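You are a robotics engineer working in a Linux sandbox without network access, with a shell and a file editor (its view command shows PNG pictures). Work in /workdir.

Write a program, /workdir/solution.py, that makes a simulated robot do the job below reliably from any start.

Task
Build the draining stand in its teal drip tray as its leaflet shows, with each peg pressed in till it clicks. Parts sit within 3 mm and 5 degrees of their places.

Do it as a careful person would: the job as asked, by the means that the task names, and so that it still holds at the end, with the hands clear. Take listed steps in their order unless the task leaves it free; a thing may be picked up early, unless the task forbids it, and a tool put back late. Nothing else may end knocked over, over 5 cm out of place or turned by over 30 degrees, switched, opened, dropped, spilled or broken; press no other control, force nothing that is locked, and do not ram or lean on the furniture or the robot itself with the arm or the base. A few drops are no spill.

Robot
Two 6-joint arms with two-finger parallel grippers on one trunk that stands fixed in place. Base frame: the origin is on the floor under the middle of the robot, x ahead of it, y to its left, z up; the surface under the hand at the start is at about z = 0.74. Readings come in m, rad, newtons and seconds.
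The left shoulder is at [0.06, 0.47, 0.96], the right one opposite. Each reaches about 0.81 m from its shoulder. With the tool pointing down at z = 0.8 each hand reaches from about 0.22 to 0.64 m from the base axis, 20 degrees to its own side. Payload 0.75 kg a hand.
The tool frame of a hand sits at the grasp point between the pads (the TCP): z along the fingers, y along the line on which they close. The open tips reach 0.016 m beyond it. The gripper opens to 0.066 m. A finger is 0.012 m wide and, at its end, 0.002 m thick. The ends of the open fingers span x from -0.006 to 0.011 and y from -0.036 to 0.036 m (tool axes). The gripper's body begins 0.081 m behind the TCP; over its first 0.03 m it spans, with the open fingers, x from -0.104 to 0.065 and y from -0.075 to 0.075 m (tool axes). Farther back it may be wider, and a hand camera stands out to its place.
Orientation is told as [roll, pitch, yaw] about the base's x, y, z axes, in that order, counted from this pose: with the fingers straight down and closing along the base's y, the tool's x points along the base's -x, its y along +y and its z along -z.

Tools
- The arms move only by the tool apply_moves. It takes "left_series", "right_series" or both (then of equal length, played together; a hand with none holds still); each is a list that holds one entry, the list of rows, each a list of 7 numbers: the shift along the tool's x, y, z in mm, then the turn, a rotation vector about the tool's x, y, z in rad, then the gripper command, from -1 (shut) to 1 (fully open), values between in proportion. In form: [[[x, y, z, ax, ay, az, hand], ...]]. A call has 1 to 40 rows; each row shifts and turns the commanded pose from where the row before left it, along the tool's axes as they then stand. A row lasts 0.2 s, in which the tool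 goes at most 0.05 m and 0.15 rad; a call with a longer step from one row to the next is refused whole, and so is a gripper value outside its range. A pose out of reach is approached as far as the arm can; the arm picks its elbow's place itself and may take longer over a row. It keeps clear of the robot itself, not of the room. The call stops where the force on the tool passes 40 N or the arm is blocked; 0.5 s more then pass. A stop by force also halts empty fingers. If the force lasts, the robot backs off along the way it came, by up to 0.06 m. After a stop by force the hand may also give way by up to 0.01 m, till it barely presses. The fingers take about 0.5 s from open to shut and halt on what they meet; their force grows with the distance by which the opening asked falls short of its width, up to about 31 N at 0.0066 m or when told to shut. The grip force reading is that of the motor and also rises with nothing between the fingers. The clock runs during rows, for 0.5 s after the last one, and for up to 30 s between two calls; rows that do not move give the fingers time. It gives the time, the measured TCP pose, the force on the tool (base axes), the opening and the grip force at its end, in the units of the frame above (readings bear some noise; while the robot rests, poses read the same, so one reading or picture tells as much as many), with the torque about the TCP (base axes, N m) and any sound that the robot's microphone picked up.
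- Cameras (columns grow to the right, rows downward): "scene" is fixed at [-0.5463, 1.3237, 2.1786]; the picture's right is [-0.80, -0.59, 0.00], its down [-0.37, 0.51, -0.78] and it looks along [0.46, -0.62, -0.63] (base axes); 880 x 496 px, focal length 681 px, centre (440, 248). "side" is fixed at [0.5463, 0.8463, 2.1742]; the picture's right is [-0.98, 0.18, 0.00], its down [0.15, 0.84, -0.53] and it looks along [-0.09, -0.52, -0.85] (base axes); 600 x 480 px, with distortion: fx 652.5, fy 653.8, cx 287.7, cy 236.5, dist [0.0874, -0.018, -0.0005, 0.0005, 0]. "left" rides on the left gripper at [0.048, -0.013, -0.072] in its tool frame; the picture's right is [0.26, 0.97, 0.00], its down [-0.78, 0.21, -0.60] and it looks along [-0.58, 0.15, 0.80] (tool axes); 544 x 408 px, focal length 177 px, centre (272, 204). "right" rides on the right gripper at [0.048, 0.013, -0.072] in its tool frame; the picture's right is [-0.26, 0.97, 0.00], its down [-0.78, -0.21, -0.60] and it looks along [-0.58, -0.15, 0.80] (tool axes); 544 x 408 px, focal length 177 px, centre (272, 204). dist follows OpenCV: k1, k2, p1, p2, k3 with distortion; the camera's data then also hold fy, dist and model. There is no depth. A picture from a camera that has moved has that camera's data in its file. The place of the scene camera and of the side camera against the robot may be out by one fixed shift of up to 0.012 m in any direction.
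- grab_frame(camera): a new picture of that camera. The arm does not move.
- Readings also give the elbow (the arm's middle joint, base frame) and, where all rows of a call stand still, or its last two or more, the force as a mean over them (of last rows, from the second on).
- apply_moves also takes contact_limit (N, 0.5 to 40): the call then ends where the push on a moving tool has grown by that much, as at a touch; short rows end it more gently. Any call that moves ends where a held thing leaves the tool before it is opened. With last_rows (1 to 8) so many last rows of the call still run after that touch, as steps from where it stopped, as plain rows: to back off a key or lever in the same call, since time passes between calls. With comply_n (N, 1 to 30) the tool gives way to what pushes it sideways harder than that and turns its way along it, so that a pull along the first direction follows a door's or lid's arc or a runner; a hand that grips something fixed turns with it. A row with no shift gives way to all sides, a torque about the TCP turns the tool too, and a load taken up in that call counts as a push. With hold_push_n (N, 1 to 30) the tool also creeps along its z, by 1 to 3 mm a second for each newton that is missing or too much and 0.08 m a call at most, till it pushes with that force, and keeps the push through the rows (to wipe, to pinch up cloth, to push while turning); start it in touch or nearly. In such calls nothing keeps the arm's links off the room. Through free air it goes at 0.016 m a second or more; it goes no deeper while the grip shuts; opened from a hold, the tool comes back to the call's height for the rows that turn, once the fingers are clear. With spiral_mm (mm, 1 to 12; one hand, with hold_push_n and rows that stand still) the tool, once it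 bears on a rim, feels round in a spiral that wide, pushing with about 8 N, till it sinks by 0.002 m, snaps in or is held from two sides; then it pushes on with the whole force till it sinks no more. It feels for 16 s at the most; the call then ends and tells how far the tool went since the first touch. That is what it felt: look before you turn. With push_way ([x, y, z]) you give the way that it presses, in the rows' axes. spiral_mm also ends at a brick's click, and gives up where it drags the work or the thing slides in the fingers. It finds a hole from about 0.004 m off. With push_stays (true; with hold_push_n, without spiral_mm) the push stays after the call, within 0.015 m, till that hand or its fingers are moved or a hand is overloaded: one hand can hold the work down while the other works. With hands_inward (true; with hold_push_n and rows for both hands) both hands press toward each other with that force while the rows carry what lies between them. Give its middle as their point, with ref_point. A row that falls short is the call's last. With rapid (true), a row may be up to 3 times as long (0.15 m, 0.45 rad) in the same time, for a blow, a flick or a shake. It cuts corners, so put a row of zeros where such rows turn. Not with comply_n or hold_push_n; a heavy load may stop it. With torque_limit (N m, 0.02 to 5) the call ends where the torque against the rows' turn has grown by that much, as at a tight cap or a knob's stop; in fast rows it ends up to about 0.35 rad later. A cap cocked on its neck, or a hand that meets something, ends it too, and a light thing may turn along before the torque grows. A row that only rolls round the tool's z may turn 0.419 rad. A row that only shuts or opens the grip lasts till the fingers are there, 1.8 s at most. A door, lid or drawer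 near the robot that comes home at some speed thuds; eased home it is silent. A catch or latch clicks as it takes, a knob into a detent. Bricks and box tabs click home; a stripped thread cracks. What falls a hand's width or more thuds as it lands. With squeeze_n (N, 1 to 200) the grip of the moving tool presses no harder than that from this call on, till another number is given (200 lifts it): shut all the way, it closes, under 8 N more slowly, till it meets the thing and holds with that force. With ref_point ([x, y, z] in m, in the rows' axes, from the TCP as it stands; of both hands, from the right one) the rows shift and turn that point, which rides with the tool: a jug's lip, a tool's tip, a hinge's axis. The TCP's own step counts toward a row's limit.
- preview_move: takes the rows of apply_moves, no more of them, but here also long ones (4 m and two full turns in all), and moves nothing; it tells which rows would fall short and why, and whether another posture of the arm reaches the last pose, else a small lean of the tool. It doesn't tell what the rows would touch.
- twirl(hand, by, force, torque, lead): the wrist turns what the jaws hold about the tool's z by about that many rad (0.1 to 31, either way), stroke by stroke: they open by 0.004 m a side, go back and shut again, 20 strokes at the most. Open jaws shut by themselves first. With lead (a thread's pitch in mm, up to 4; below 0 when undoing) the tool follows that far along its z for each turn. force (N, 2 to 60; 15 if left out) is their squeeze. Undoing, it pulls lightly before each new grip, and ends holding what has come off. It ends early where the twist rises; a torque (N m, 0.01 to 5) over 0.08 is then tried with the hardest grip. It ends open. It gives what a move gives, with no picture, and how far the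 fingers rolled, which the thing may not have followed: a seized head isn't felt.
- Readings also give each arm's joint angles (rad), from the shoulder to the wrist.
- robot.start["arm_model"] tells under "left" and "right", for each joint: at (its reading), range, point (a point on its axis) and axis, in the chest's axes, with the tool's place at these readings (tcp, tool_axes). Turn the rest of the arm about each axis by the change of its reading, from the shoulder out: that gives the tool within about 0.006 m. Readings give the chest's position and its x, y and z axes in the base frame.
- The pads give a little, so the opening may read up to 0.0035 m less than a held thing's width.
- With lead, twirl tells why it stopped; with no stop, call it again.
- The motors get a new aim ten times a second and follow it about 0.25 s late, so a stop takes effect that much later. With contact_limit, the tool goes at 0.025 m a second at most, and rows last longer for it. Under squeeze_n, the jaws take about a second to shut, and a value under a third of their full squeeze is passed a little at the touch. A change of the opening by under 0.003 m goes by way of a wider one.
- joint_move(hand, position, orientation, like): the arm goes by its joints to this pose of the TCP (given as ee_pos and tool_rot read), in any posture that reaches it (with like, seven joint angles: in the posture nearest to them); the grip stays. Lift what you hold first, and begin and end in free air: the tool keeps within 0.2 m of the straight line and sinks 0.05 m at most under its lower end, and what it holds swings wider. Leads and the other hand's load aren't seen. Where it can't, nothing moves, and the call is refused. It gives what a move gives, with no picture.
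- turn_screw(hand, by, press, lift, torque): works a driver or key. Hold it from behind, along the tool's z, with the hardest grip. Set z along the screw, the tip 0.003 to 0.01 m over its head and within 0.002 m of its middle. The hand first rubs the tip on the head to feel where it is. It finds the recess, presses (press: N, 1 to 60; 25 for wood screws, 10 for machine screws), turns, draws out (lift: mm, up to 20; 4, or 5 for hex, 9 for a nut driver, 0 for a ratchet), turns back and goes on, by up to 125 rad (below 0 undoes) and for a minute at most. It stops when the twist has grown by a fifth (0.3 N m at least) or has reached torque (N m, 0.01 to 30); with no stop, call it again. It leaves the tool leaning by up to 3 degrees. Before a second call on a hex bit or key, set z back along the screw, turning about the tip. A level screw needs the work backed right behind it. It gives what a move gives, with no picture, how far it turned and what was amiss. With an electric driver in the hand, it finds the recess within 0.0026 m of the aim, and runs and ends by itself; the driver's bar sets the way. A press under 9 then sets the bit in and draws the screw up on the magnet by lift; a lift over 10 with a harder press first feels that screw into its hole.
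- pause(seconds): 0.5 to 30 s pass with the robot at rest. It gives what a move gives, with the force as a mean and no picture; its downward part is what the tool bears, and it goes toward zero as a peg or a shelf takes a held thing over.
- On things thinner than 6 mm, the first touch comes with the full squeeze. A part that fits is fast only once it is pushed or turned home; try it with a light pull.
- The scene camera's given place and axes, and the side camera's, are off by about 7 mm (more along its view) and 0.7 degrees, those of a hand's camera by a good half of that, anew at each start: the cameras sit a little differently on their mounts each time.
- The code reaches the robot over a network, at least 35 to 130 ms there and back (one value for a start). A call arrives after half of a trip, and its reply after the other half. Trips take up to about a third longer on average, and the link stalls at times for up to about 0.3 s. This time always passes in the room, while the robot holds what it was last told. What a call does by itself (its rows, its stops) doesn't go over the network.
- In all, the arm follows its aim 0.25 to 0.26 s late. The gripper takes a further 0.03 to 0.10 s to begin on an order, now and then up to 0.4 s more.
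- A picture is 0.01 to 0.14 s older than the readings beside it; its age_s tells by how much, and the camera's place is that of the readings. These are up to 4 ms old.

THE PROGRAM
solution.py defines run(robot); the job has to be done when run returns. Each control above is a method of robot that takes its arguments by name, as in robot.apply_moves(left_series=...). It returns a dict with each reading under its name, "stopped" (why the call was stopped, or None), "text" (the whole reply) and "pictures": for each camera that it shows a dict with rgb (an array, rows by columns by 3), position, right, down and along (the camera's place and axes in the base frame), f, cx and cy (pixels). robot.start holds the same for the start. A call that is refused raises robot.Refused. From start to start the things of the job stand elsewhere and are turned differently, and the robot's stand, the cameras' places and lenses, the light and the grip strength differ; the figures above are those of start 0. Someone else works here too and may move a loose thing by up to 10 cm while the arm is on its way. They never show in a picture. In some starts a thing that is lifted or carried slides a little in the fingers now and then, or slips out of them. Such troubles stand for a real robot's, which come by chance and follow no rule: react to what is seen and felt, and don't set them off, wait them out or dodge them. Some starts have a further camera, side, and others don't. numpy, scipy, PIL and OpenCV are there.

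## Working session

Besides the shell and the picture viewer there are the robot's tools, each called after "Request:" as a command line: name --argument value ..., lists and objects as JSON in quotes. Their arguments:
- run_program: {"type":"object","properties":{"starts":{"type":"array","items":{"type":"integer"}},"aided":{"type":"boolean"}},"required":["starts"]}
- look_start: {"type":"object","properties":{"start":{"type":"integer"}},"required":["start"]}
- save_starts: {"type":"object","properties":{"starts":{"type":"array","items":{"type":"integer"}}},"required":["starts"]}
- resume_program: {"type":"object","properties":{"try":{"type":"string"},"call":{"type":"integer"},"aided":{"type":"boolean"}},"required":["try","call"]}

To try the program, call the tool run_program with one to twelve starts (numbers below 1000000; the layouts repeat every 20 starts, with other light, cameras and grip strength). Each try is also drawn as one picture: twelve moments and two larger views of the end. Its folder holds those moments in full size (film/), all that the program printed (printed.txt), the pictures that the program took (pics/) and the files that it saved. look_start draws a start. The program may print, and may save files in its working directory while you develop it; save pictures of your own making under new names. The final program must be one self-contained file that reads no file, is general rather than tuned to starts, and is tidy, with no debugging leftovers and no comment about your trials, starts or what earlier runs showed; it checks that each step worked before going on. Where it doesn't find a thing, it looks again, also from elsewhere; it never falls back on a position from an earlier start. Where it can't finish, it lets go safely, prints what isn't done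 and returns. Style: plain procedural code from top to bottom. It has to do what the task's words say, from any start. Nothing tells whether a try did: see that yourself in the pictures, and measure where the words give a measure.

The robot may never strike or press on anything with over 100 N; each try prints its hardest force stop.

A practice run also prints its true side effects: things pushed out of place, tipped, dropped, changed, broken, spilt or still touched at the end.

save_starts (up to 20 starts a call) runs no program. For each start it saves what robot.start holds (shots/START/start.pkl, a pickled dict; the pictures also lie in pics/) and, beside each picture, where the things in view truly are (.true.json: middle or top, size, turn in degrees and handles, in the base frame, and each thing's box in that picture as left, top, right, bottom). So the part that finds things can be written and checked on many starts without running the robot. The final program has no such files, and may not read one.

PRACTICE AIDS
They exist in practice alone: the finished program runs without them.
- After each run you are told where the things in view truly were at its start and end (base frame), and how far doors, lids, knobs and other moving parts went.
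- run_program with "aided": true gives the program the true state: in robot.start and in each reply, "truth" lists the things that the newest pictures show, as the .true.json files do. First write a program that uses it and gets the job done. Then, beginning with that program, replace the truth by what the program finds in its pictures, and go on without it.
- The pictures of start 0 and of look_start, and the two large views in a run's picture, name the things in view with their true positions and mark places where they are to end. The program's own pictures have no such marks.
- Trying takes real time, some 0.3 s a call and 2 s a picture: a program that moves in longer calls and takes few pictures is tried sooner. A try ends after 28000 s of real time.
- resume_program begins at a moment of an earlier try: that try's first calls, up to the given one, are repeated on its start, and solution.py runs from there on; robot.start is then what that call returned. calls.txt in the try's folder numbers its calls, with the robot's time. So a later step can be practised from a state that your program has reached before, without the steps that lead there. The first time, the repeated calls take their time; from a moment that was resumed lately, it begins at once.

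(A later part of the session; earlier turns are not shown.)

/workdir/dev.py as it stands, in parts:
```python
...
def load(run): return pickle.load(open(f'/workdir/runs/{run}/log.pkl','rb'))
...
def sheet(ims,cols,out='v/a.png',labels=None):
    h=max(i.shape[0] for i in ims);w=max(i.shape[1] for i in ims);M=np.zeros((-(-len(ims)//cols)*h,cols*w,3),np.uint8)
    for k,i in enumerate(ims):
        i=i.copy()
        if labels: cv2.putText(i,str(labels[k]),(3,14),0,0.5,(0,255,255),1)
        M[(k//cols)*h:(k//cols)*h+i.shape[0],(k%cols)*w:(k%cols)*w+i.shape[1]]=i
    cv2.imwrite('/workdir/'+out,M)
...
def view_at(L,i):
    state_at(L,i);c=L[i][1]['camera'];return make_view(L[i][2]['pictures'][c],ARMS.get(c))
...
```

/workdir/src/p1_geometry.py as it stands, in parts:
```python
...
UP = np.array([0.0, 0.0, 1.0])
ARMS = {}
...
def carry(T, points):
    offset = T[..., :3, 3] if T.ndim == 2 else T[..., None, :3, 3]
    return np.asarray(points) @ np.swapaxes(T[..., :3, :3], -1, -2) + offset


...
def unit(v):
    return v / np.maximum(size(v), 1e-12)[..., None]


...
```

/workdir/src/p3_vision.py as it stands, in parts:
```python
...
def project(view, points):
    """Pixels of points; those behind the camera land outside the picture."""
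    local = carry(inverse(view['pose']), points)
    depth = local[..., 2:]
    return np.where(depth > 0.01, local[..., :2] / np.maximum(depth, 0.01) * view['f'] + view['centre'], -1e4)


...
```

Request:
resume_program --try "028_start0" --call 229

```text
start 0: the program ran to its end; ended at 532 s after 24 calls; force stops 0; side effects: drain peg0 is still touched; picture: runs/040_start0/film.png
truly, at the start (base frame, m): drip tray middle [0.436, -0.051, 0.747], turned -86.0 degrees; cross bearer middle [0.56, 0.228, 0.762], turned -18.0 degrees; cross bearer middle [0.534, 0.152, 0.762], turned 177.0 degrees; plate rail middle [0.46, 0.355, 0.761], turned 0.0 degrees; plate rail middle [0.516, 0.453, 0.753], turned 7.0 degrees; cup rail middle [0.46, 0.305, 0.761], turned 0.0 degrees; short peg middle [0.358, -0.33, 0.793], turned -97.0 degrees; short peg middle [0.352, -0.375, 0.793], turned -97.0 degrees; short peg middle [0.405, -0.335, 0.793], turned -97.0 degrees; short peg middle [0.4, -0.381, 0.793], turned -97.0 degrees; short peg middle [0.453, -0.341, 0.793], turned -97.0 degrees; short peg middle [0.448, -0.386, 0.793], turned -97.0 degrees; short peg middle [0.501, -0.346, 0.793], turned -97.0 degrees; short peg middle [0.495, -0.392, 0.793], turned -97.0 degrees; long peg middle [0.548, -0.352, 0.818], turned -97.0 degrees; long peg middle [0.543, -0.398, 0.818], turned -97.0 degrees
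truly, at the end (base frame, m): drip tray middle [0.436, -0.052, 0.747], turned -86.0 degrees; cross bearer middle [0.429, 0.053, 0.759], turned 4.0 degrees; cross bearer middle [0.444, -0.157, 0.759], turned 4.0 degrees; plate rail middle [0.375, -0.057, 0.77], turned 94.0 degrees; plate rail middle [0.436, -0.052, 0.77], turned 94.0 degrees; cup rail middle [0.499, -0.048, 0.77], turned 94.0 degrees; short peg middle [0.359, -0.03, 0.977], turned 68.0 degrees; short peg middle [0.352, -0.375, 0.793], turned -97.0 degrees; short peg middle [0.405, -0.335, 0.793], turned -97.0 degrees; short peg middle [0.4, -0.381, 0.793], turned -97.0 degrees; short peg middle [0.453, -0.341, 0.793], turned -97.0 degrees; short peg middle [0.448, -0.386, 0.793], turned -97.0 degrees; short peg middle [0.501, -0.346, 0.793], turned -97.0 degrees; short peg middle [0.495, -0.392, 0.793], turned -97.0 degrees; long peg middle [0.548, -0.352, 0.818], turned -97.0 degrees; long peg middle [0.543, -0.398, 0.818], turned -97.0 degrees
[4] part 0.83 12 [ 0.3 -0.3 -0.2 -0.4  0.6  0. ]
[5] miss [ 0.2  1.1  0.4 -4.6  1.8  1. ]
[6] part 1.0 10 [ 0.9 -0.9 -1.8 -0.2  1.4  0. ]
[7] miss [-0.4  0.4 -1.1  1.4  3.1  3.3]
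[8] part 1.0 13 [-0.3 -0.1 -0.3  2.3  0.2  0. ]
[9] closed 11.2 of 13.0
[11] load [1.0, 0.42, 1.0, 0.82, 0.33, 0.86, 0.86] 8 [0.5 0.2 0.8 3.5 1.8 0.5]
[16] 0.06 137.97
[18] 0.09 145.11
[22] 0.12 93.97
cpu 13 calls 26 pictures 8
```

```bash
cd /workdir && python3 - <<'E'
from dev import *
L=load('040_start0');cs=[i for i,l in enumerate(L) if l[0]=='grab_frame'][-3:]
ims=[]
for c,z in zip(cs,(0.008,0.008,0.083)):
    v=view_at(L,c);pg=ARMS['right']['load']
    d=unit(pg['pose'][:3,3]+z*UP-v['pose'][:3,3]);side=unit(np.cross(d,pg['pose'][:3,2]))
    a,b=np.meshgrid(np.arange(-250,250)/12000,np.arange(300,-300,-1)/12000)
    P=carry(pg['pose'],(0,0,z))+a[...,None]*side+b[...,None]*pg['pose'][:3,2]
    px=project(v,P).astype(np.float32)
    im=cv2.remap(L[c][2]['pictures'][L[c][1]['camera']]['rgb'][...,::-1].copy(),px,None,cv2.INTER_CUBIC)
    for k in range(0,600,12): im[k,:(20 if k%60 else 40)]=(0,255,0)
    for k in range(10,500,12): im[:(20 if (k-10)%60 else 40),k]=(0,255,0)
    ims.append(im);print(d)
sheet(ims,3)
E
```

```text
[-0.11 -0.99 -0.12]
[ 0.97 -0.26  0.04]
[ 0.23 -0.9   0.37]
```

View /workdir/v/a.png

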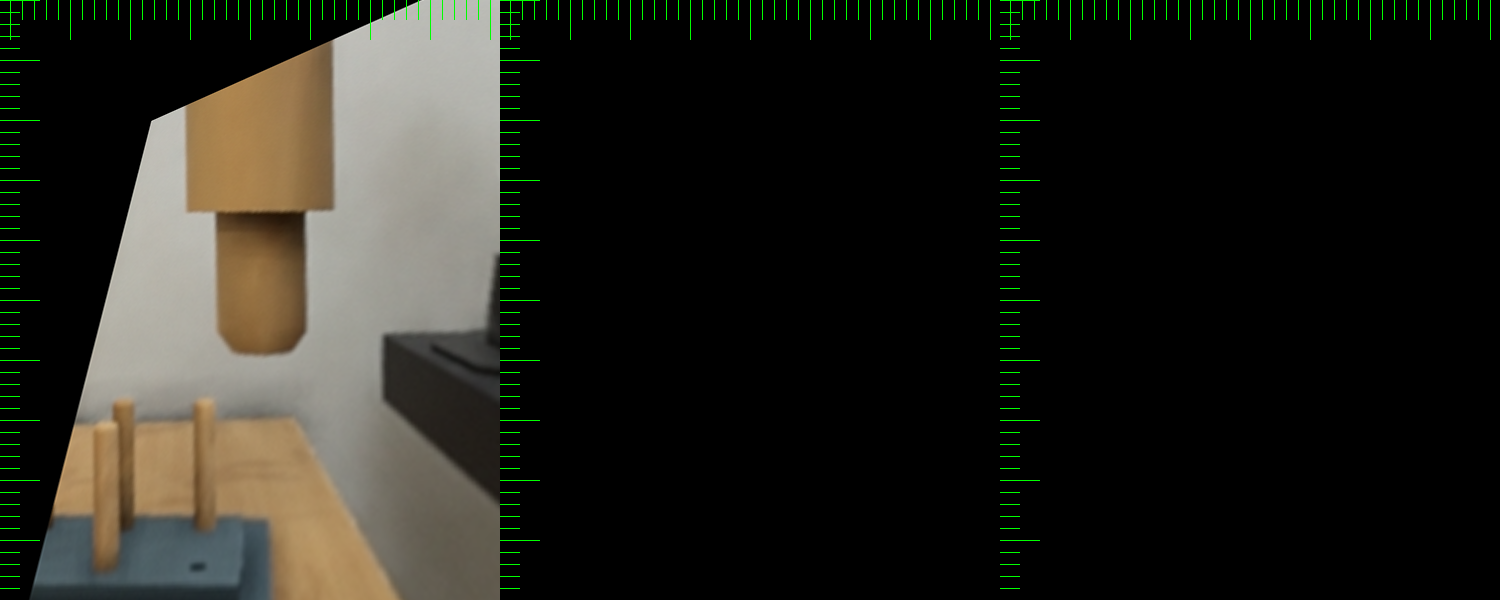

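```bash
cd /workdir && wc -l src/*.py && cat build.sh && cat src/p1_geometry.py
```

```text
  209 src/p1_geometry.py
  268 src/p2_motion.py
  299 src/p3_vision.py
   91 src/p4_finding.py
  156 src/p5_parts.py
  110 src/p6_looking.py
  141 src/p7_grips.py
  137 src/p8_handling.py
   32 src/p9_job.py
   66 src/p9z_tmp.py
 1509 total
#!/bin/bash
# build.sh [experiment file [run call]]: development build with recording; with run+call the state after that call is embedded
cd /workdir; cat src/p*.py $1 rec.py > solution.py
python3 - $2 $3 <<'PY'
import sys,pickle,base64
st=None
if len(sys.argv)>2:
    L=pickle.load(open(f'/workdir/runs/{sys.argv[1]}/log.pkl','rb'));st=base64.b64encode(L[int(sys.argv[2])+1][1]['blob']).decode()
open('/workdir/solution.py','a').write('STATE = %r\n'%st)
PY
python3 -c "import ast;ast.parse(open('solution.py').read())"; wc -l solution.py
"""Builds the draining stand in its drip tray: bearers, plate rails, cup rail, long pegs, short pegs.

Both arms first measure their own errors on the tray's outline. Every part is then found by fitting
its edges in the hand cameras' pictures, looked at again before it is gripped and before it is set
down, and checked in its place afterwards. Lengths are in metres, poses are 4 x 4 matrices.
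"""
import cv2
import numpy as np
from scipy.spatial import cKDTree
from scipy.spatial.transform import Rotation

HANDS = ('left', 'right')
TABLE = 0.74
MAT = 0.008
WIDTH = 0.020
NOTCH = 0.021
TRAY_SIZE = np.array([0.290, 0.210, 0.014])
TRAY_CORNER = 0.012
TRAY_WALL = np.array([(-0.0003, 0.0135), (0.0, 0.0122), (-0.0022, 0.004)])
TRAY_FLOOR = 0.0045
FENCE_TOP = 0.0124
POCKET_HALF = np.array([0.0132, 0.0932, 0])
POCKETS = (-0.105, 0.105)
LANES = (-0.062, 0.0, 0.062)
HOLE_RADIUS = 0.0045
BARS = {
    'bearer': dict(length=0.180, height=0.028, notches=LANES, depth=0.008, notched=1, holes=()),
    'plate rail': dict(length=0.266, height=0.026, notches=POCKETS, depth=0.007, notched=-1,
                       holes=(-0.066, -0.022, 0.022, 0.066)),
    'cup rail': dict(length=0.266, height=0.026, notches=POCKETS, depth=0.007, notched=-1,
                     holes=(-0.050, 0.050)),
}
PEGS = {'long peg': 0.137, 'short peg': 0.087}
PEG_RADIUS = 0.0065
TENON = 0.012
TENON_RADIUS = 0.004
PEG_FOOT = TABLE + 0.010
DOWN = np.diag([-1.0, 1.0, -1.0])
UP = np.array([0.0, 0.0, 1.0])

ARMS = {}
WORLD = {}


# ---------------------------------------------------------------- poses (single or stacked)

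def pose(position=(0, 0, 0), turn=np.eye(3)):
    T = np.zeros(np.broadcast_shapes(np.shape(position)[:-1], turn.shape[:-2]) + (4, 4))
    T[..., :3, :3], T[..., :3, 3], T[..., 3, 3] = turn, position, 1
    return T


def spin(axis, angles):
    """Rotations about the x, y or z axis (0, 1 or 2)."""
    i, j = (axis + 1) % 3, (axis + 2) % 3
    R = np.zeros(np.shape(angles) + (3, 3))
    R[..., axis, axis], R[..., i, i], R[..., j, j] = 1, np.cos(angles), np.cos(angles)
    R[..., j, i], R[..., i, j] = np.sin(angles), -np.sin(angles)
    return R


def rotation(vector):
    return Rotation.from_rotvec(vector).as_matrix()


def rotation_vector(R):
    return Rotation.from_matrix(R).as_rotvec()


def inverse(T):
    back = np.swapaxes(T[..., :3, :3], -1, -2)
    return pose(-(back @ T[..., :3, 3:])[..., 0], back)


def difference(A, B):
    """Shift and turn that lead from A to B, in A's axes."""
    D = inverse(A) @ B
    return np.concatenate([D[..., :3, 3], rotation_vector(D[..., :3, :3])], -1)


def moved(T, step):
    step = np.array(step, float)
    return T @ pose(step[..., :3], rotation(step[..., 3:]))


def shifted(T, shift):
    return pose(shift) @ T


def carry(T, points):
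    offset = T[..., :3, 3] if T.ndim == 2 else T[..., None, :3, 3]
    return np.asarray(points) @ np.swapaxes(T[..., :3, :3], -1, -2) + offset


def size(v):
    return np.linalg.norm(v, axis=-1)


def unit(v):
    return v / np.maximum(size(v), 1e-12)[..., None]


def heading(T):
    return np.arctan2(T[1, 0], T[0, 0])


def flat_pose(x, y, z, yaw):
    return pose((x, y, z), spin(2, yaw))


# ---------------------------------------------------------------- arms

JOINT_AXES = (2, 1, 1, 0, 1, 0)
TOOL_IN_WRIST = spin(1, np.pi / 2)
EASY_RANGE = np.array([(-1.5, 1.5), (-2.6, -0.2), (0.36, 2.5), (-2.2, 2.2), (0.3, 1.85), (-2.95, 2.95)])
NO_ERRORS = np.zeros(17)
DEAD_BAND = (0.005, 0.0016, 0.0075, 0.003, 0.004, 0.006)
STIFFNESS = np.array([43, 265, 227, 10.4, 37, 10.4])


def new_arm(start, hand):
    """An arm's record. Its angles count from the arm stretched out ahead. 'errors' holds what the
    readings miss: the base's shift and turn, five joint offsets and the camera's shift and turn."""
    model, picture = start['arm_model'][hand], start['pictures'][hand]
    live = size(np.array(model['axis'])) > 0.5
    points = np.array(model['point'])[live]
    upper, fore, palm = size(np.diff([points[1], points[2], points[4], model['tcp']], axis=0))
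    arm = dict(hand=hand, shoulder=points[1] + start['chest position'], lengths=(0, upper, fore, 0, 0, palm),
               errors=NO_ERRORS, grip=1.0, load=None, live=live, lens=lens_of(picture),
               mount=inverse(read_pose(start, hand)) @ camera_pose(picture),
               band=np.array(DEAD_BAND), doubt=np.tile(np.diag([0.005, 0.002]) ** 2, (6, 1, 1)))
    q = joints_for(arm, pose(np.add(model['tcp'], start['chest position']), np.array(model['tool_axes']).T))
    arm['signs'] = np.sign((np.array(model['axis'])[live] * chain(arm, q)[1]).sum(1))
    arm['zeros'] = q - arm['signs'] * np.array(model['at'])[live]
    take_reading(arm, start)
    arm['aim'] = arm['q'] + lag(arm, arm['q'])[0]
    return arm


def read_pose(reply, hand):
    return pose(reply[hand + '_ee_pos'], Rotation.from_euler('xyz', reply[hand + '_tool_rot']).as_matrix() @ DOWN)


def camera_pose(picture):
    axes = np.array([picture[key] for key in ('right', 'down', 'along')]).T
    return pose(picture['position'], rotation(rotation_vector(axes)))


def lens_of(picture):
    return dict(shape=picture['rgb'].shape[:2], f=picture['f'], centre=np.array([picture['cx'], picture['cy']]) - 0.5)


def take_reading(arm, reply):
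    """The joints' angles from the tool's pose, steadied by the coarser angles that are read directly."""
    hand = arm['hand']
    q = joints_for(arm, read_pose(reply, hand), NO_ERRORS)
    counted = arm['signs'] * np.array(reply[hand + '_joint angles'])[arm['live']] + arm['zeros']
    weighted = jacobian(arm, q) * np.repeat([12.0, 2.0], 3)[:, None]
    q = q + np.linalg.solve(weighted.T @ weighted + np.eye(6), np.clip(counted - q, -0.01, 0.01))
    arm.update(q=q, opening=reply[hand + '_grip_width'], force=np.array(reply[hand + '_force']))


def chain(arm, q, errors=None):
    """The tool's pose at joint readings q, with each joint's axis and a point on it."""
    errors = arm['errors'] if errors is None else errors
    q = q + np.r_[0, errors[6:11]]
    R = np.broadcast_to(rotation(errors[3:6]), q.shape[:-1] + (3, 3))
    point = np.broadcast_to(arm['shoulder'] + errors[:3], q.shape[:-1] + (3,))
    axes, points = [], []
    for i, axis in enumerate(JOINT_AXES):
        axes.append(R[..., axis])
        points.append(point)
        R = R @ spin(axis, q[..., i])
        point = point + arm['lengths'][i] * R[..., 0]
    return pose(point, R @ TOOL_IN_WRIST), np.stack(axes, -2), np.stack(points, -2)


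def tool_pose(arm, q=None, errors=None):
    return chain(arm, arm['q'] if q is None else q, errors)[0]


def jacobian(arm, q, point=(0, 0, 0)):
    """How each joint shifts a point of the tool and turns the tool, in the base's axes."""
    tool, axes, pivots = chain(arm, q)
    return np.c_[np.cross(axes, carry(tool, point) - pivots), axes].T


def eye_in_tool(arm, errors=None):
    return moved(arm['mount'], (arm['errors'] if errors is None else errors)[11:])


def joints_for(arm, goal, errors=None):
    """The joint readings, elbow up and wrist bent, that put the tool at the goal if it is in reach."""
    errors = arm['errors'] if errors is None else errors
    _, upper, fore, _, _, palm = arm['lengths']
    goal = inverse(pose(arm['shoulder'] + errors[:3], rotation(errors[3:6]))) @ goal
    x, y, z = np.moveaxis(goal[..., :3, 3] - palm * goal[..., :3, 2], -1, 0)
    waist = np.arctan2(y, x)
    elbow = np.arccos(np.clip((x * x + y * y + z * z - upper ** 2 - fore ** 2) / (2 * upper * fore), -1, 1))
    shoulder = -np.arctan2(z, np.hypot(x, y)) - np.arctan2(fore * np.sin(elbow), upper + fore * np.cos(elbow))
    W = spin(1, -shoulder - elbow) @ spin(2, -waist) @ goal[..., :3, :3] @ TOOL_IN_WRIST.T
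    wrist = (np.arctan2(W[..., 1, 0], -W[..., 2, 0]), np.arccos(np.clip(W[..., 0, 0], -1, 1)),
             np.arctan2(W[..., 0, 1], W[..., 0, 2]))
    return np.stack([waist, shoulder, elbow, *wrist], -1) - np.r_[0, errors[6:11]]


def room(q):
    """How far the joints are from the ends of their easy range; below zero outside it."""
    return np.minimum(q - EASY_RANGE[:, 0], EASY_RANGE[:, 1] - q).min(-1)
```

```bash
cd /workdir && cat src/p2_motion.py
```

```text
# ---------------------------------------------------------------- keeping clear

def finger_points():
    """Points on the surface of the finger at +y, with its inner face at y = 0."""
    points = []
    for z, near, far, thick in FINGER_CUTS:
        across = np.linspace(near, far, 2 + int((far - near) / 0.011))
        points += [(x, thick, z) for x in across] + [(x, y, z) for x in (near, far) for y in (0, thick / 2)]
    return np.c_[points, np.zeros(len(points))]


FINGER_CUTS = np.array([(16, -4, 9, 3), (8, -6, 11, 5), (0, -8, 12, 10), (-10, -11, 14.5, 14.5),
                        (-20, -16, 16, 20), (-30, -19, 19, 23), (-40, -23, 23, 26.5), (-50, -26, 28, 27),
                        (-60, -22, 22, 30), (-70, -21, 21, 30)]) / 1000
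FINGER = finger_points()
FINGER_BALLS = np.array([(2.5, 2, 10, 9), (1, 6, -5, 14), (0, 11, -25, 21), (0, 14, -50, 28)]) / 1000
PALM = np.array([(x, y, -85, 20) for x in (-22, 9) for y in range(-63, 64, 21)]
                + [(47, y, -82, 21) for y in (-13, 13)]
                + [(x, y, -107, 25) for x in (-50, -72, -94) for y in (-14, 14)]
                + [(0, 0, z, 45) for z in (-125, -160, -200)]) / 1000
WIDEST = 0.066
AMPLE = 0.04


def hand_balls(opening, finger=FINGER):
    """The hand as balls (x, y, z, radius) in its own axes."""
    finger = finger + (0, opening / 2, 0, 0)
    return np.vstack([finger, finger * (1, -1, 1, 1), PALM])


def load_balls(kind, hold):
    """A held part as balls along its length."""
    low, high = SHAPES[kind]['bounds']
    axis = np.eye(3)[np.argmax(high - low)]
    radius = PEG_RADIUS if kind in PEGS else 0.016
    line = (low + high) / 2 + np.linspace(-1, 1, 17)[:, None] * axis * ((high - low).max() / 2 - radius / 2)
    return np.c_[carry(hold, line), np.full(len(line), radius)]


def arm_balls(arm, q, balls):
    """Centres and radii of the given balls of the hand and of balls along the arm."""
    tool, _, pivots = chain(arm, q)
    share = np.linspace(0.2, 1, 5)[:, None]
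    links = [pivots[..., i:i + 1, :] * (1 - share) + pivots[..., i + 1:i + 2, :] * share for i in (1, 2)]
    return np.concatenate([carry(tool, balls[:, :3]), *links], -2), np.r_[balls[:, 3], np.full(10, 0.05)]


def ball_gaps(centres, radii, other_centres, other_radii):
    squares = ((centres ** 2).sum(-1)[..., :, None] + (other_centres ** 2).sum(-1)[..., None, :]
               - 2 * centres @ np.swapaxes(other_centres, -1, -2))
    return (np.sqrt(np.maximum(squares, 0)) - radii[:, None] - other_radii).min((-1, -2))


def box_gaps(thing, points):
    points, gaps = carry(inverse(thing['pose']), points), np.inf
    for low, high in SHAPES[thing['kind']]['solids']:
        beyond = np.abs(points - (low + high) / 2) - (high - low) / 2
        gaps = np.minimum(gaps, size(np.maximum(beyond, 0)) + np.minimum(beyond.max(-1), 0))
    return gaps


def corners(thing):
    low, high = SHAPES[thing['kind']]['bounds']
    return carry(thing['pose'], np.where(np.indices((2, 2, 2)).reshape(3, -1).T, high, low))


def room_gaps(tools, balls, things):
    """For each pose of the tool, the least distance of its balls from the table and the things."""
    centres, radii = carry(tools, balls[:, :3]), balls[:, 3]
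    low, high = (centres - radii[:, None]).min(1), (centres + radii[:, None]).max(1)
    gaps = np.minimum((centres[..., 2] - radii - MAT * (radii > 0.018)).min(1) - TABLE, AMPLE)
    for thing in things:
        box = corners(thing)
        near = ((low < box.max(0) + AMPLE) & (high > box.min(0) - AMPLE)).all(1)
        if near.any():
            gaps[near] = np.minimum(gaps[near], (box_gaps(thing, centres[near]) - radii).min(1))
    return gaps


def partner(arm):
    return ARMS[HANDS[1 - HANDS.index(arm['hand'])]]


def things_but(*excepted):
    return [thing for thing in WORLD['things'] if not any(thing is other for other in excepted)]


def clearance(arm, q):
    """For each posture, the least distance of the arm and its load from all else."""
    load = [load_balls(arm['load']['kind'], arm['hold'])] if arm['load'] else []
    gaps = room_gaps(tool_pose(arm, q), np.vstack([hand_balls(arm['opening']), *load]), things_but(arm['load']))
    other = partner(arm)
    own = arm_balls(arm, q, np.vstack([hand_balls(arm['opening'], FINGER_BALLS), *load]))
    return np.minimum(gaps, ball_gaps(*own, *arm_balls(other, other['q'], hand_balls(other['opening'], FINGER_BALLS))))


def joint_line(start, goal):
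    return np.linspace(start, goal, 2 + int(np.abs(goal - start).max() / 0.025))


def find_route(arm, goal):
    """The shortest of many routes by the joints that keeps clear, as its corners; or None."""
    start, chance = arm['q'], WORLD['chance']
    ends = np.array([start, goal])
    end_gaps, end_places = clearance(arm, ends), tool_pose(arm, ends)[:, :3, 3]
    raised = [ends - (0, rise, -rise * bend, 0, 0, 0) for rise in (0.1, 0.2, 0.35, 0.5) for bend in (0.0, 0.7)]
    routes = [[]] + [[via[0]] for via in raised] + [[via[1]] for via in raised] + raised
    for count in (1, 2):
        shares = np.sort(chance.uniform(0, 1, (120, count, 1)), axis=1)
        routes += list(start + shares * (goal - start) + chance.normal(
            (0, -0.3, 0.2, 0, 0, 0), (0.2, 0.2, 0.3, 0.3, 0.3, 0.5), (120, count, 6)))
    routes = [np.array([start, *vias, goal]) for vias in routes if all(room(via) > -0.02 for via in vias)]
    for route in sorted(routes, key=lambda r: size(np.diff(r, axis=0) * (1, 1, 0.7, 0.3, 0.3, 0.2)).sum()):
        path = np.vstack([joint_line(a, b) for a, b in zip(route, route[1:])])
        away = size(tool_pose(arm, path)[:, None, :3, 3] - end_places)
        needed = np.minimum((end_gaps - 0.004 + 0.15 * away).min(1), 0.028)
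        if all((clearance(arm, path[part]) > needed[part]).all() for part in (slice(2, None, 5), slice(None))):
            return route
    return None


# ---------------------------------------------------------------- moving

class Trouble(Exception):
    """A step did not work and has to be begun anew."""


STRIDE = 0.003
SCATTER = np.array([0.0012, 0.0025, 0.005, 0.003, 0.004, 0.003])


def lag(arm, q):
    """The joints' sag under the arm's weight, and the half width of their friction's dead band."""
    _, upper, fore, _, _, palm = arm['lengths']
    tool = tool_pose(arm, q)
    upper, fore = upper * np.cos(q[..., 1]), fore * np.cos(q[..., 1] + q[..., 2])
    palm = palm * (tool[..., 0, 2] * np.cos(q[..., 0]) + tool[..., 1, 2] * np.sin(q[..., 0]))
    sag, band = np.zeros(q.shape), np.zeros(q.shape) + arm['band']
    sag[..., 1], sag[..., 2] = -0.055 * upper - 0.028 * fore - 0.020 * palm, -0.035 * fore
    band[..., 1] += 0.03 * (upper + 0.6 * fore + 0.3 * palm)
    return sag, band


def send(arm, steps, **options):
    """Plays steps of the tool (shifts and turns) and takes the readings."""
    rows = np.c_[np.asarray(steps) * (1000, 1000, 1000, 1, 1, 1), np.full(len(steps), arm['grip'])]
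    reply = WORLD['robot'].apply_moves(**{arm['hand'] + '_series': [rows.tolist()]}, **options)
    for each in ARMS.values():
        take_reading(each, reply)
        if each['load']:
            each['load']['pose'] = tool_pose(each) @ each['hold']
    return reply


def play(arm, aims, **options):
    """Sends the motors through a series of aims, one to a row."""
    poses = tool_pose(arm, np.vstack([arm['aim'], aims]), NO_ERRORS)
    steps = difference(poses[:-1], poses[1:])
    parts = np.ceil(np.maximum(size(steps[:, :3]) / 0.049, size(steps[:, 3:]) / 0.149) + 1e-9).astype(int)
    steps = np.repeat(steps / parts[:, None], parts, axis=0)
    for first in range(0, len(steps), 40):
        reply = send(arm, steps[first:first + 40], **options)
        if reply['stopped']:
            arm['aim'] = arm['q'].copy()
            arm['doubt'][:, 0, 0] += 0.005 ** 2
            raise Trouble('the %s arm was stopped: %s' % (arm['hand'], reply['stopped']))
    arm['aim'] = aims[-1].copy()
    return reply


def follow(arm, path, pace):
    """Leads the arm along a path of postures with its aim ahead by the dead band, and ends with the aim in the
    band's middle, where the joints do not creep. pace is the longest step. Tells which way each joint went last."""
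    steps = difference(tool_pose(arm, path[:-1]), tool_pose(arm, path[1:]))
    gone = np.r_[0, np.cumsum(np.maximum(size(steps[:, :3]), 0.3 * size(steps[:, 3:])) + 1e-9)]
    count = 2 + int(np.ceil(gone[-1] / pace))
    ease = np.cumsum(np.minimum(np.minimum(np.arange(count) + 1, count - np.arange(count)), 3))
    shares = np.r_[0, ease / ease[-1], 1, 1, 1]
    stations = np.array([np.interp(shares * gone[-1], gone, joint) for joint in path.T]).T
    ways, turned_at = [np.zeros(6)], path[0]
    for i, station in enumerate(stations[:-1]):
        ahead = stations[min(i + 2, count)] - turned_at
        ways.append(np.where(np.abs(ahead) > SCATTER / 2, np.sign(ahead), ways[-1]))
        turned_at = np.where((station - turned_at) * ways[-1] > 0, station, turned_at)
    sag, band = lag(arm, stations)
    play(arm, stations + sag + band * (ways[1:] + ways[:1]))
    return ways[-1]


def move(arm, path, pace):
    """Follows a path through free air, and learns each joint's sag and dead band from how far it missed."""
    ways = follow(arm, path, pace)
    far = np.abs(path - path[0]).max()
    for joint in np.flatnonzero(ways):
        doubt = arm['doubt'][joint] + np.diag([0.0004 + min(0.01 * far, 0.004), min(0.002 * far, 0.0005)]) ** 2
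        effect = np.array([1, ways[joint]])
        gain = doubt @ effect / (effect @ doubt @ effect + SCATTER[joint] ** 2)
        sag, band = gain * (path[-1, joint] - arm['q'][joint])
        arm['aim'][joint] -= sag
        arm['band'][joint] += band
        arm['doubt'][joint] = doubt - np.outer(gain, effect @ doubt)


def travel(arm, goal):
    route = find_route(arm, goal)
    if route is None:
        raise Trouble('the %s arm has no clear route' % arm['hand'])
    for corner in route[1:]:
        move(arm, joint_line(arm['q'], corner), 0.03 if arm['load'] else 0.04)


def straight(arm, goal):
    """The postures on the tool's straight way to the goal."""
    start = tool_pose(arm)
    way = difference(start, goal)
    path = joints_for(arm, moved(start, np.linspace(0, 1, 2 + int(size(way) / 0.012))[:, None] * way))
    if room(path).min() < min(-0.1, room(path[0]) - 0.02) or np.abs(np.diff(path, axis=0)).max() > 0.3:
        raise Trouble('the way is beyond the %s arm' % arm['hand'])
    return path


def glide(arm, goal, pace=0.008):
    move(arm, straight(arm, goal), pace)


def set_grip(arm, opening, **options):
    arm['grip'] = float(np.clip(2 * opening / WIDEST - 1, -1, 1))
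    return send(arm, np.zeros((4, 6)), **options)


def bearing(arm):
    """The upward force on the tool, without the share that comes with the elbow's friction."""
    return arm['force'][2] - 0.15 * arm['force'][:2] @ (np.cos(arm['q'][0]), np.sin(arm['q'][0]))


def lower(arm, goal, point, swing):
    """Lowers a point of the tool toward its goal till it bears on something, and tells how high it then stands.
    The wrist steers and wiggles it: by swing[0] and swing[1] along the goal's x and y, by swing[2] about the upright."""
    rows = np.arange(1, 15)[:, None]
    fade = np.minimum(np.minimum(rows, len(rows) - rows) / 2, 1)
    aim, shortfall = None, -0.001
    for _ in range(30):
        now, J = tool_pose(arm) @ point, jacobian(arm, arm['q'], point[:3, 3])
        way = np.kron(np.eye(2), now[:3, :3]) @ difference(now, goal)
        note('    low', -(np.kron(np.eye(2), goal[:3, :3].T) @ way) * 1000, shortfall * 1000, arm['force']) if WORLD.get('jm') else 0
        if shortfall > 0.004 and bearing(arm) > 2 or shortfall > 0.008 or way[2] > 0.004:
            break
        wrist = np.vstack([np.zeros((3, 3)), np.linalg.inv(J[(0, 1, 5), 3:])])
        down, band = np.linalg.solve(J, (0, 0, -STRIDE, 0, 0, 0)), lag(arm, arm['q'])[1]
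        if aim is None:
            aim = arm['aim'] + band * np.clip(down / 0.002, -1, 1) * (np.arange(6) < 3)
        step = down + 0.6 * wrist @ np.clip(way[[0, 1, 5]], (-0.003, -0.003, -0.02), (0.003, 0.003, 0.02))
        phases = 2 * np.pi * (rows / (7.0, 5.3, 9.1) + WORLD['chance'].uniform(size=3))
        swings = np.sin(phases) * fade * swing @ (wrist @ spin(2, heading(goal))).T
        lead = band * np.clip(np.gradient(swings, axis=0) / 0.003, -1, 1) * (rows < len(rows))
        play(arm, aim + step * np.minimum(rows / (len(rows) - 2), 1) + swings + lead)
        aim = arm['aim']
        shortfall = max(0, 0.8 * shortfall + STRIDE - (now - tool_pose(arm) @ point)[2, 3])
    return -way[2]


def push(arm, posture, point, force):
    """Sets the motors so that, at this posture, a point of the tool bears straight down with the force."""
    sag, band = lag(arm, posture)
    aim = posture + sag + band * (np.arange(6) == 1) - force * jacobian(arm, posture, point)[2] / STIFFNESS
    return play(arm, np.vstack([(arm['aim'] + aim) / 2, np.tile(aim, (4, 1))]))
```

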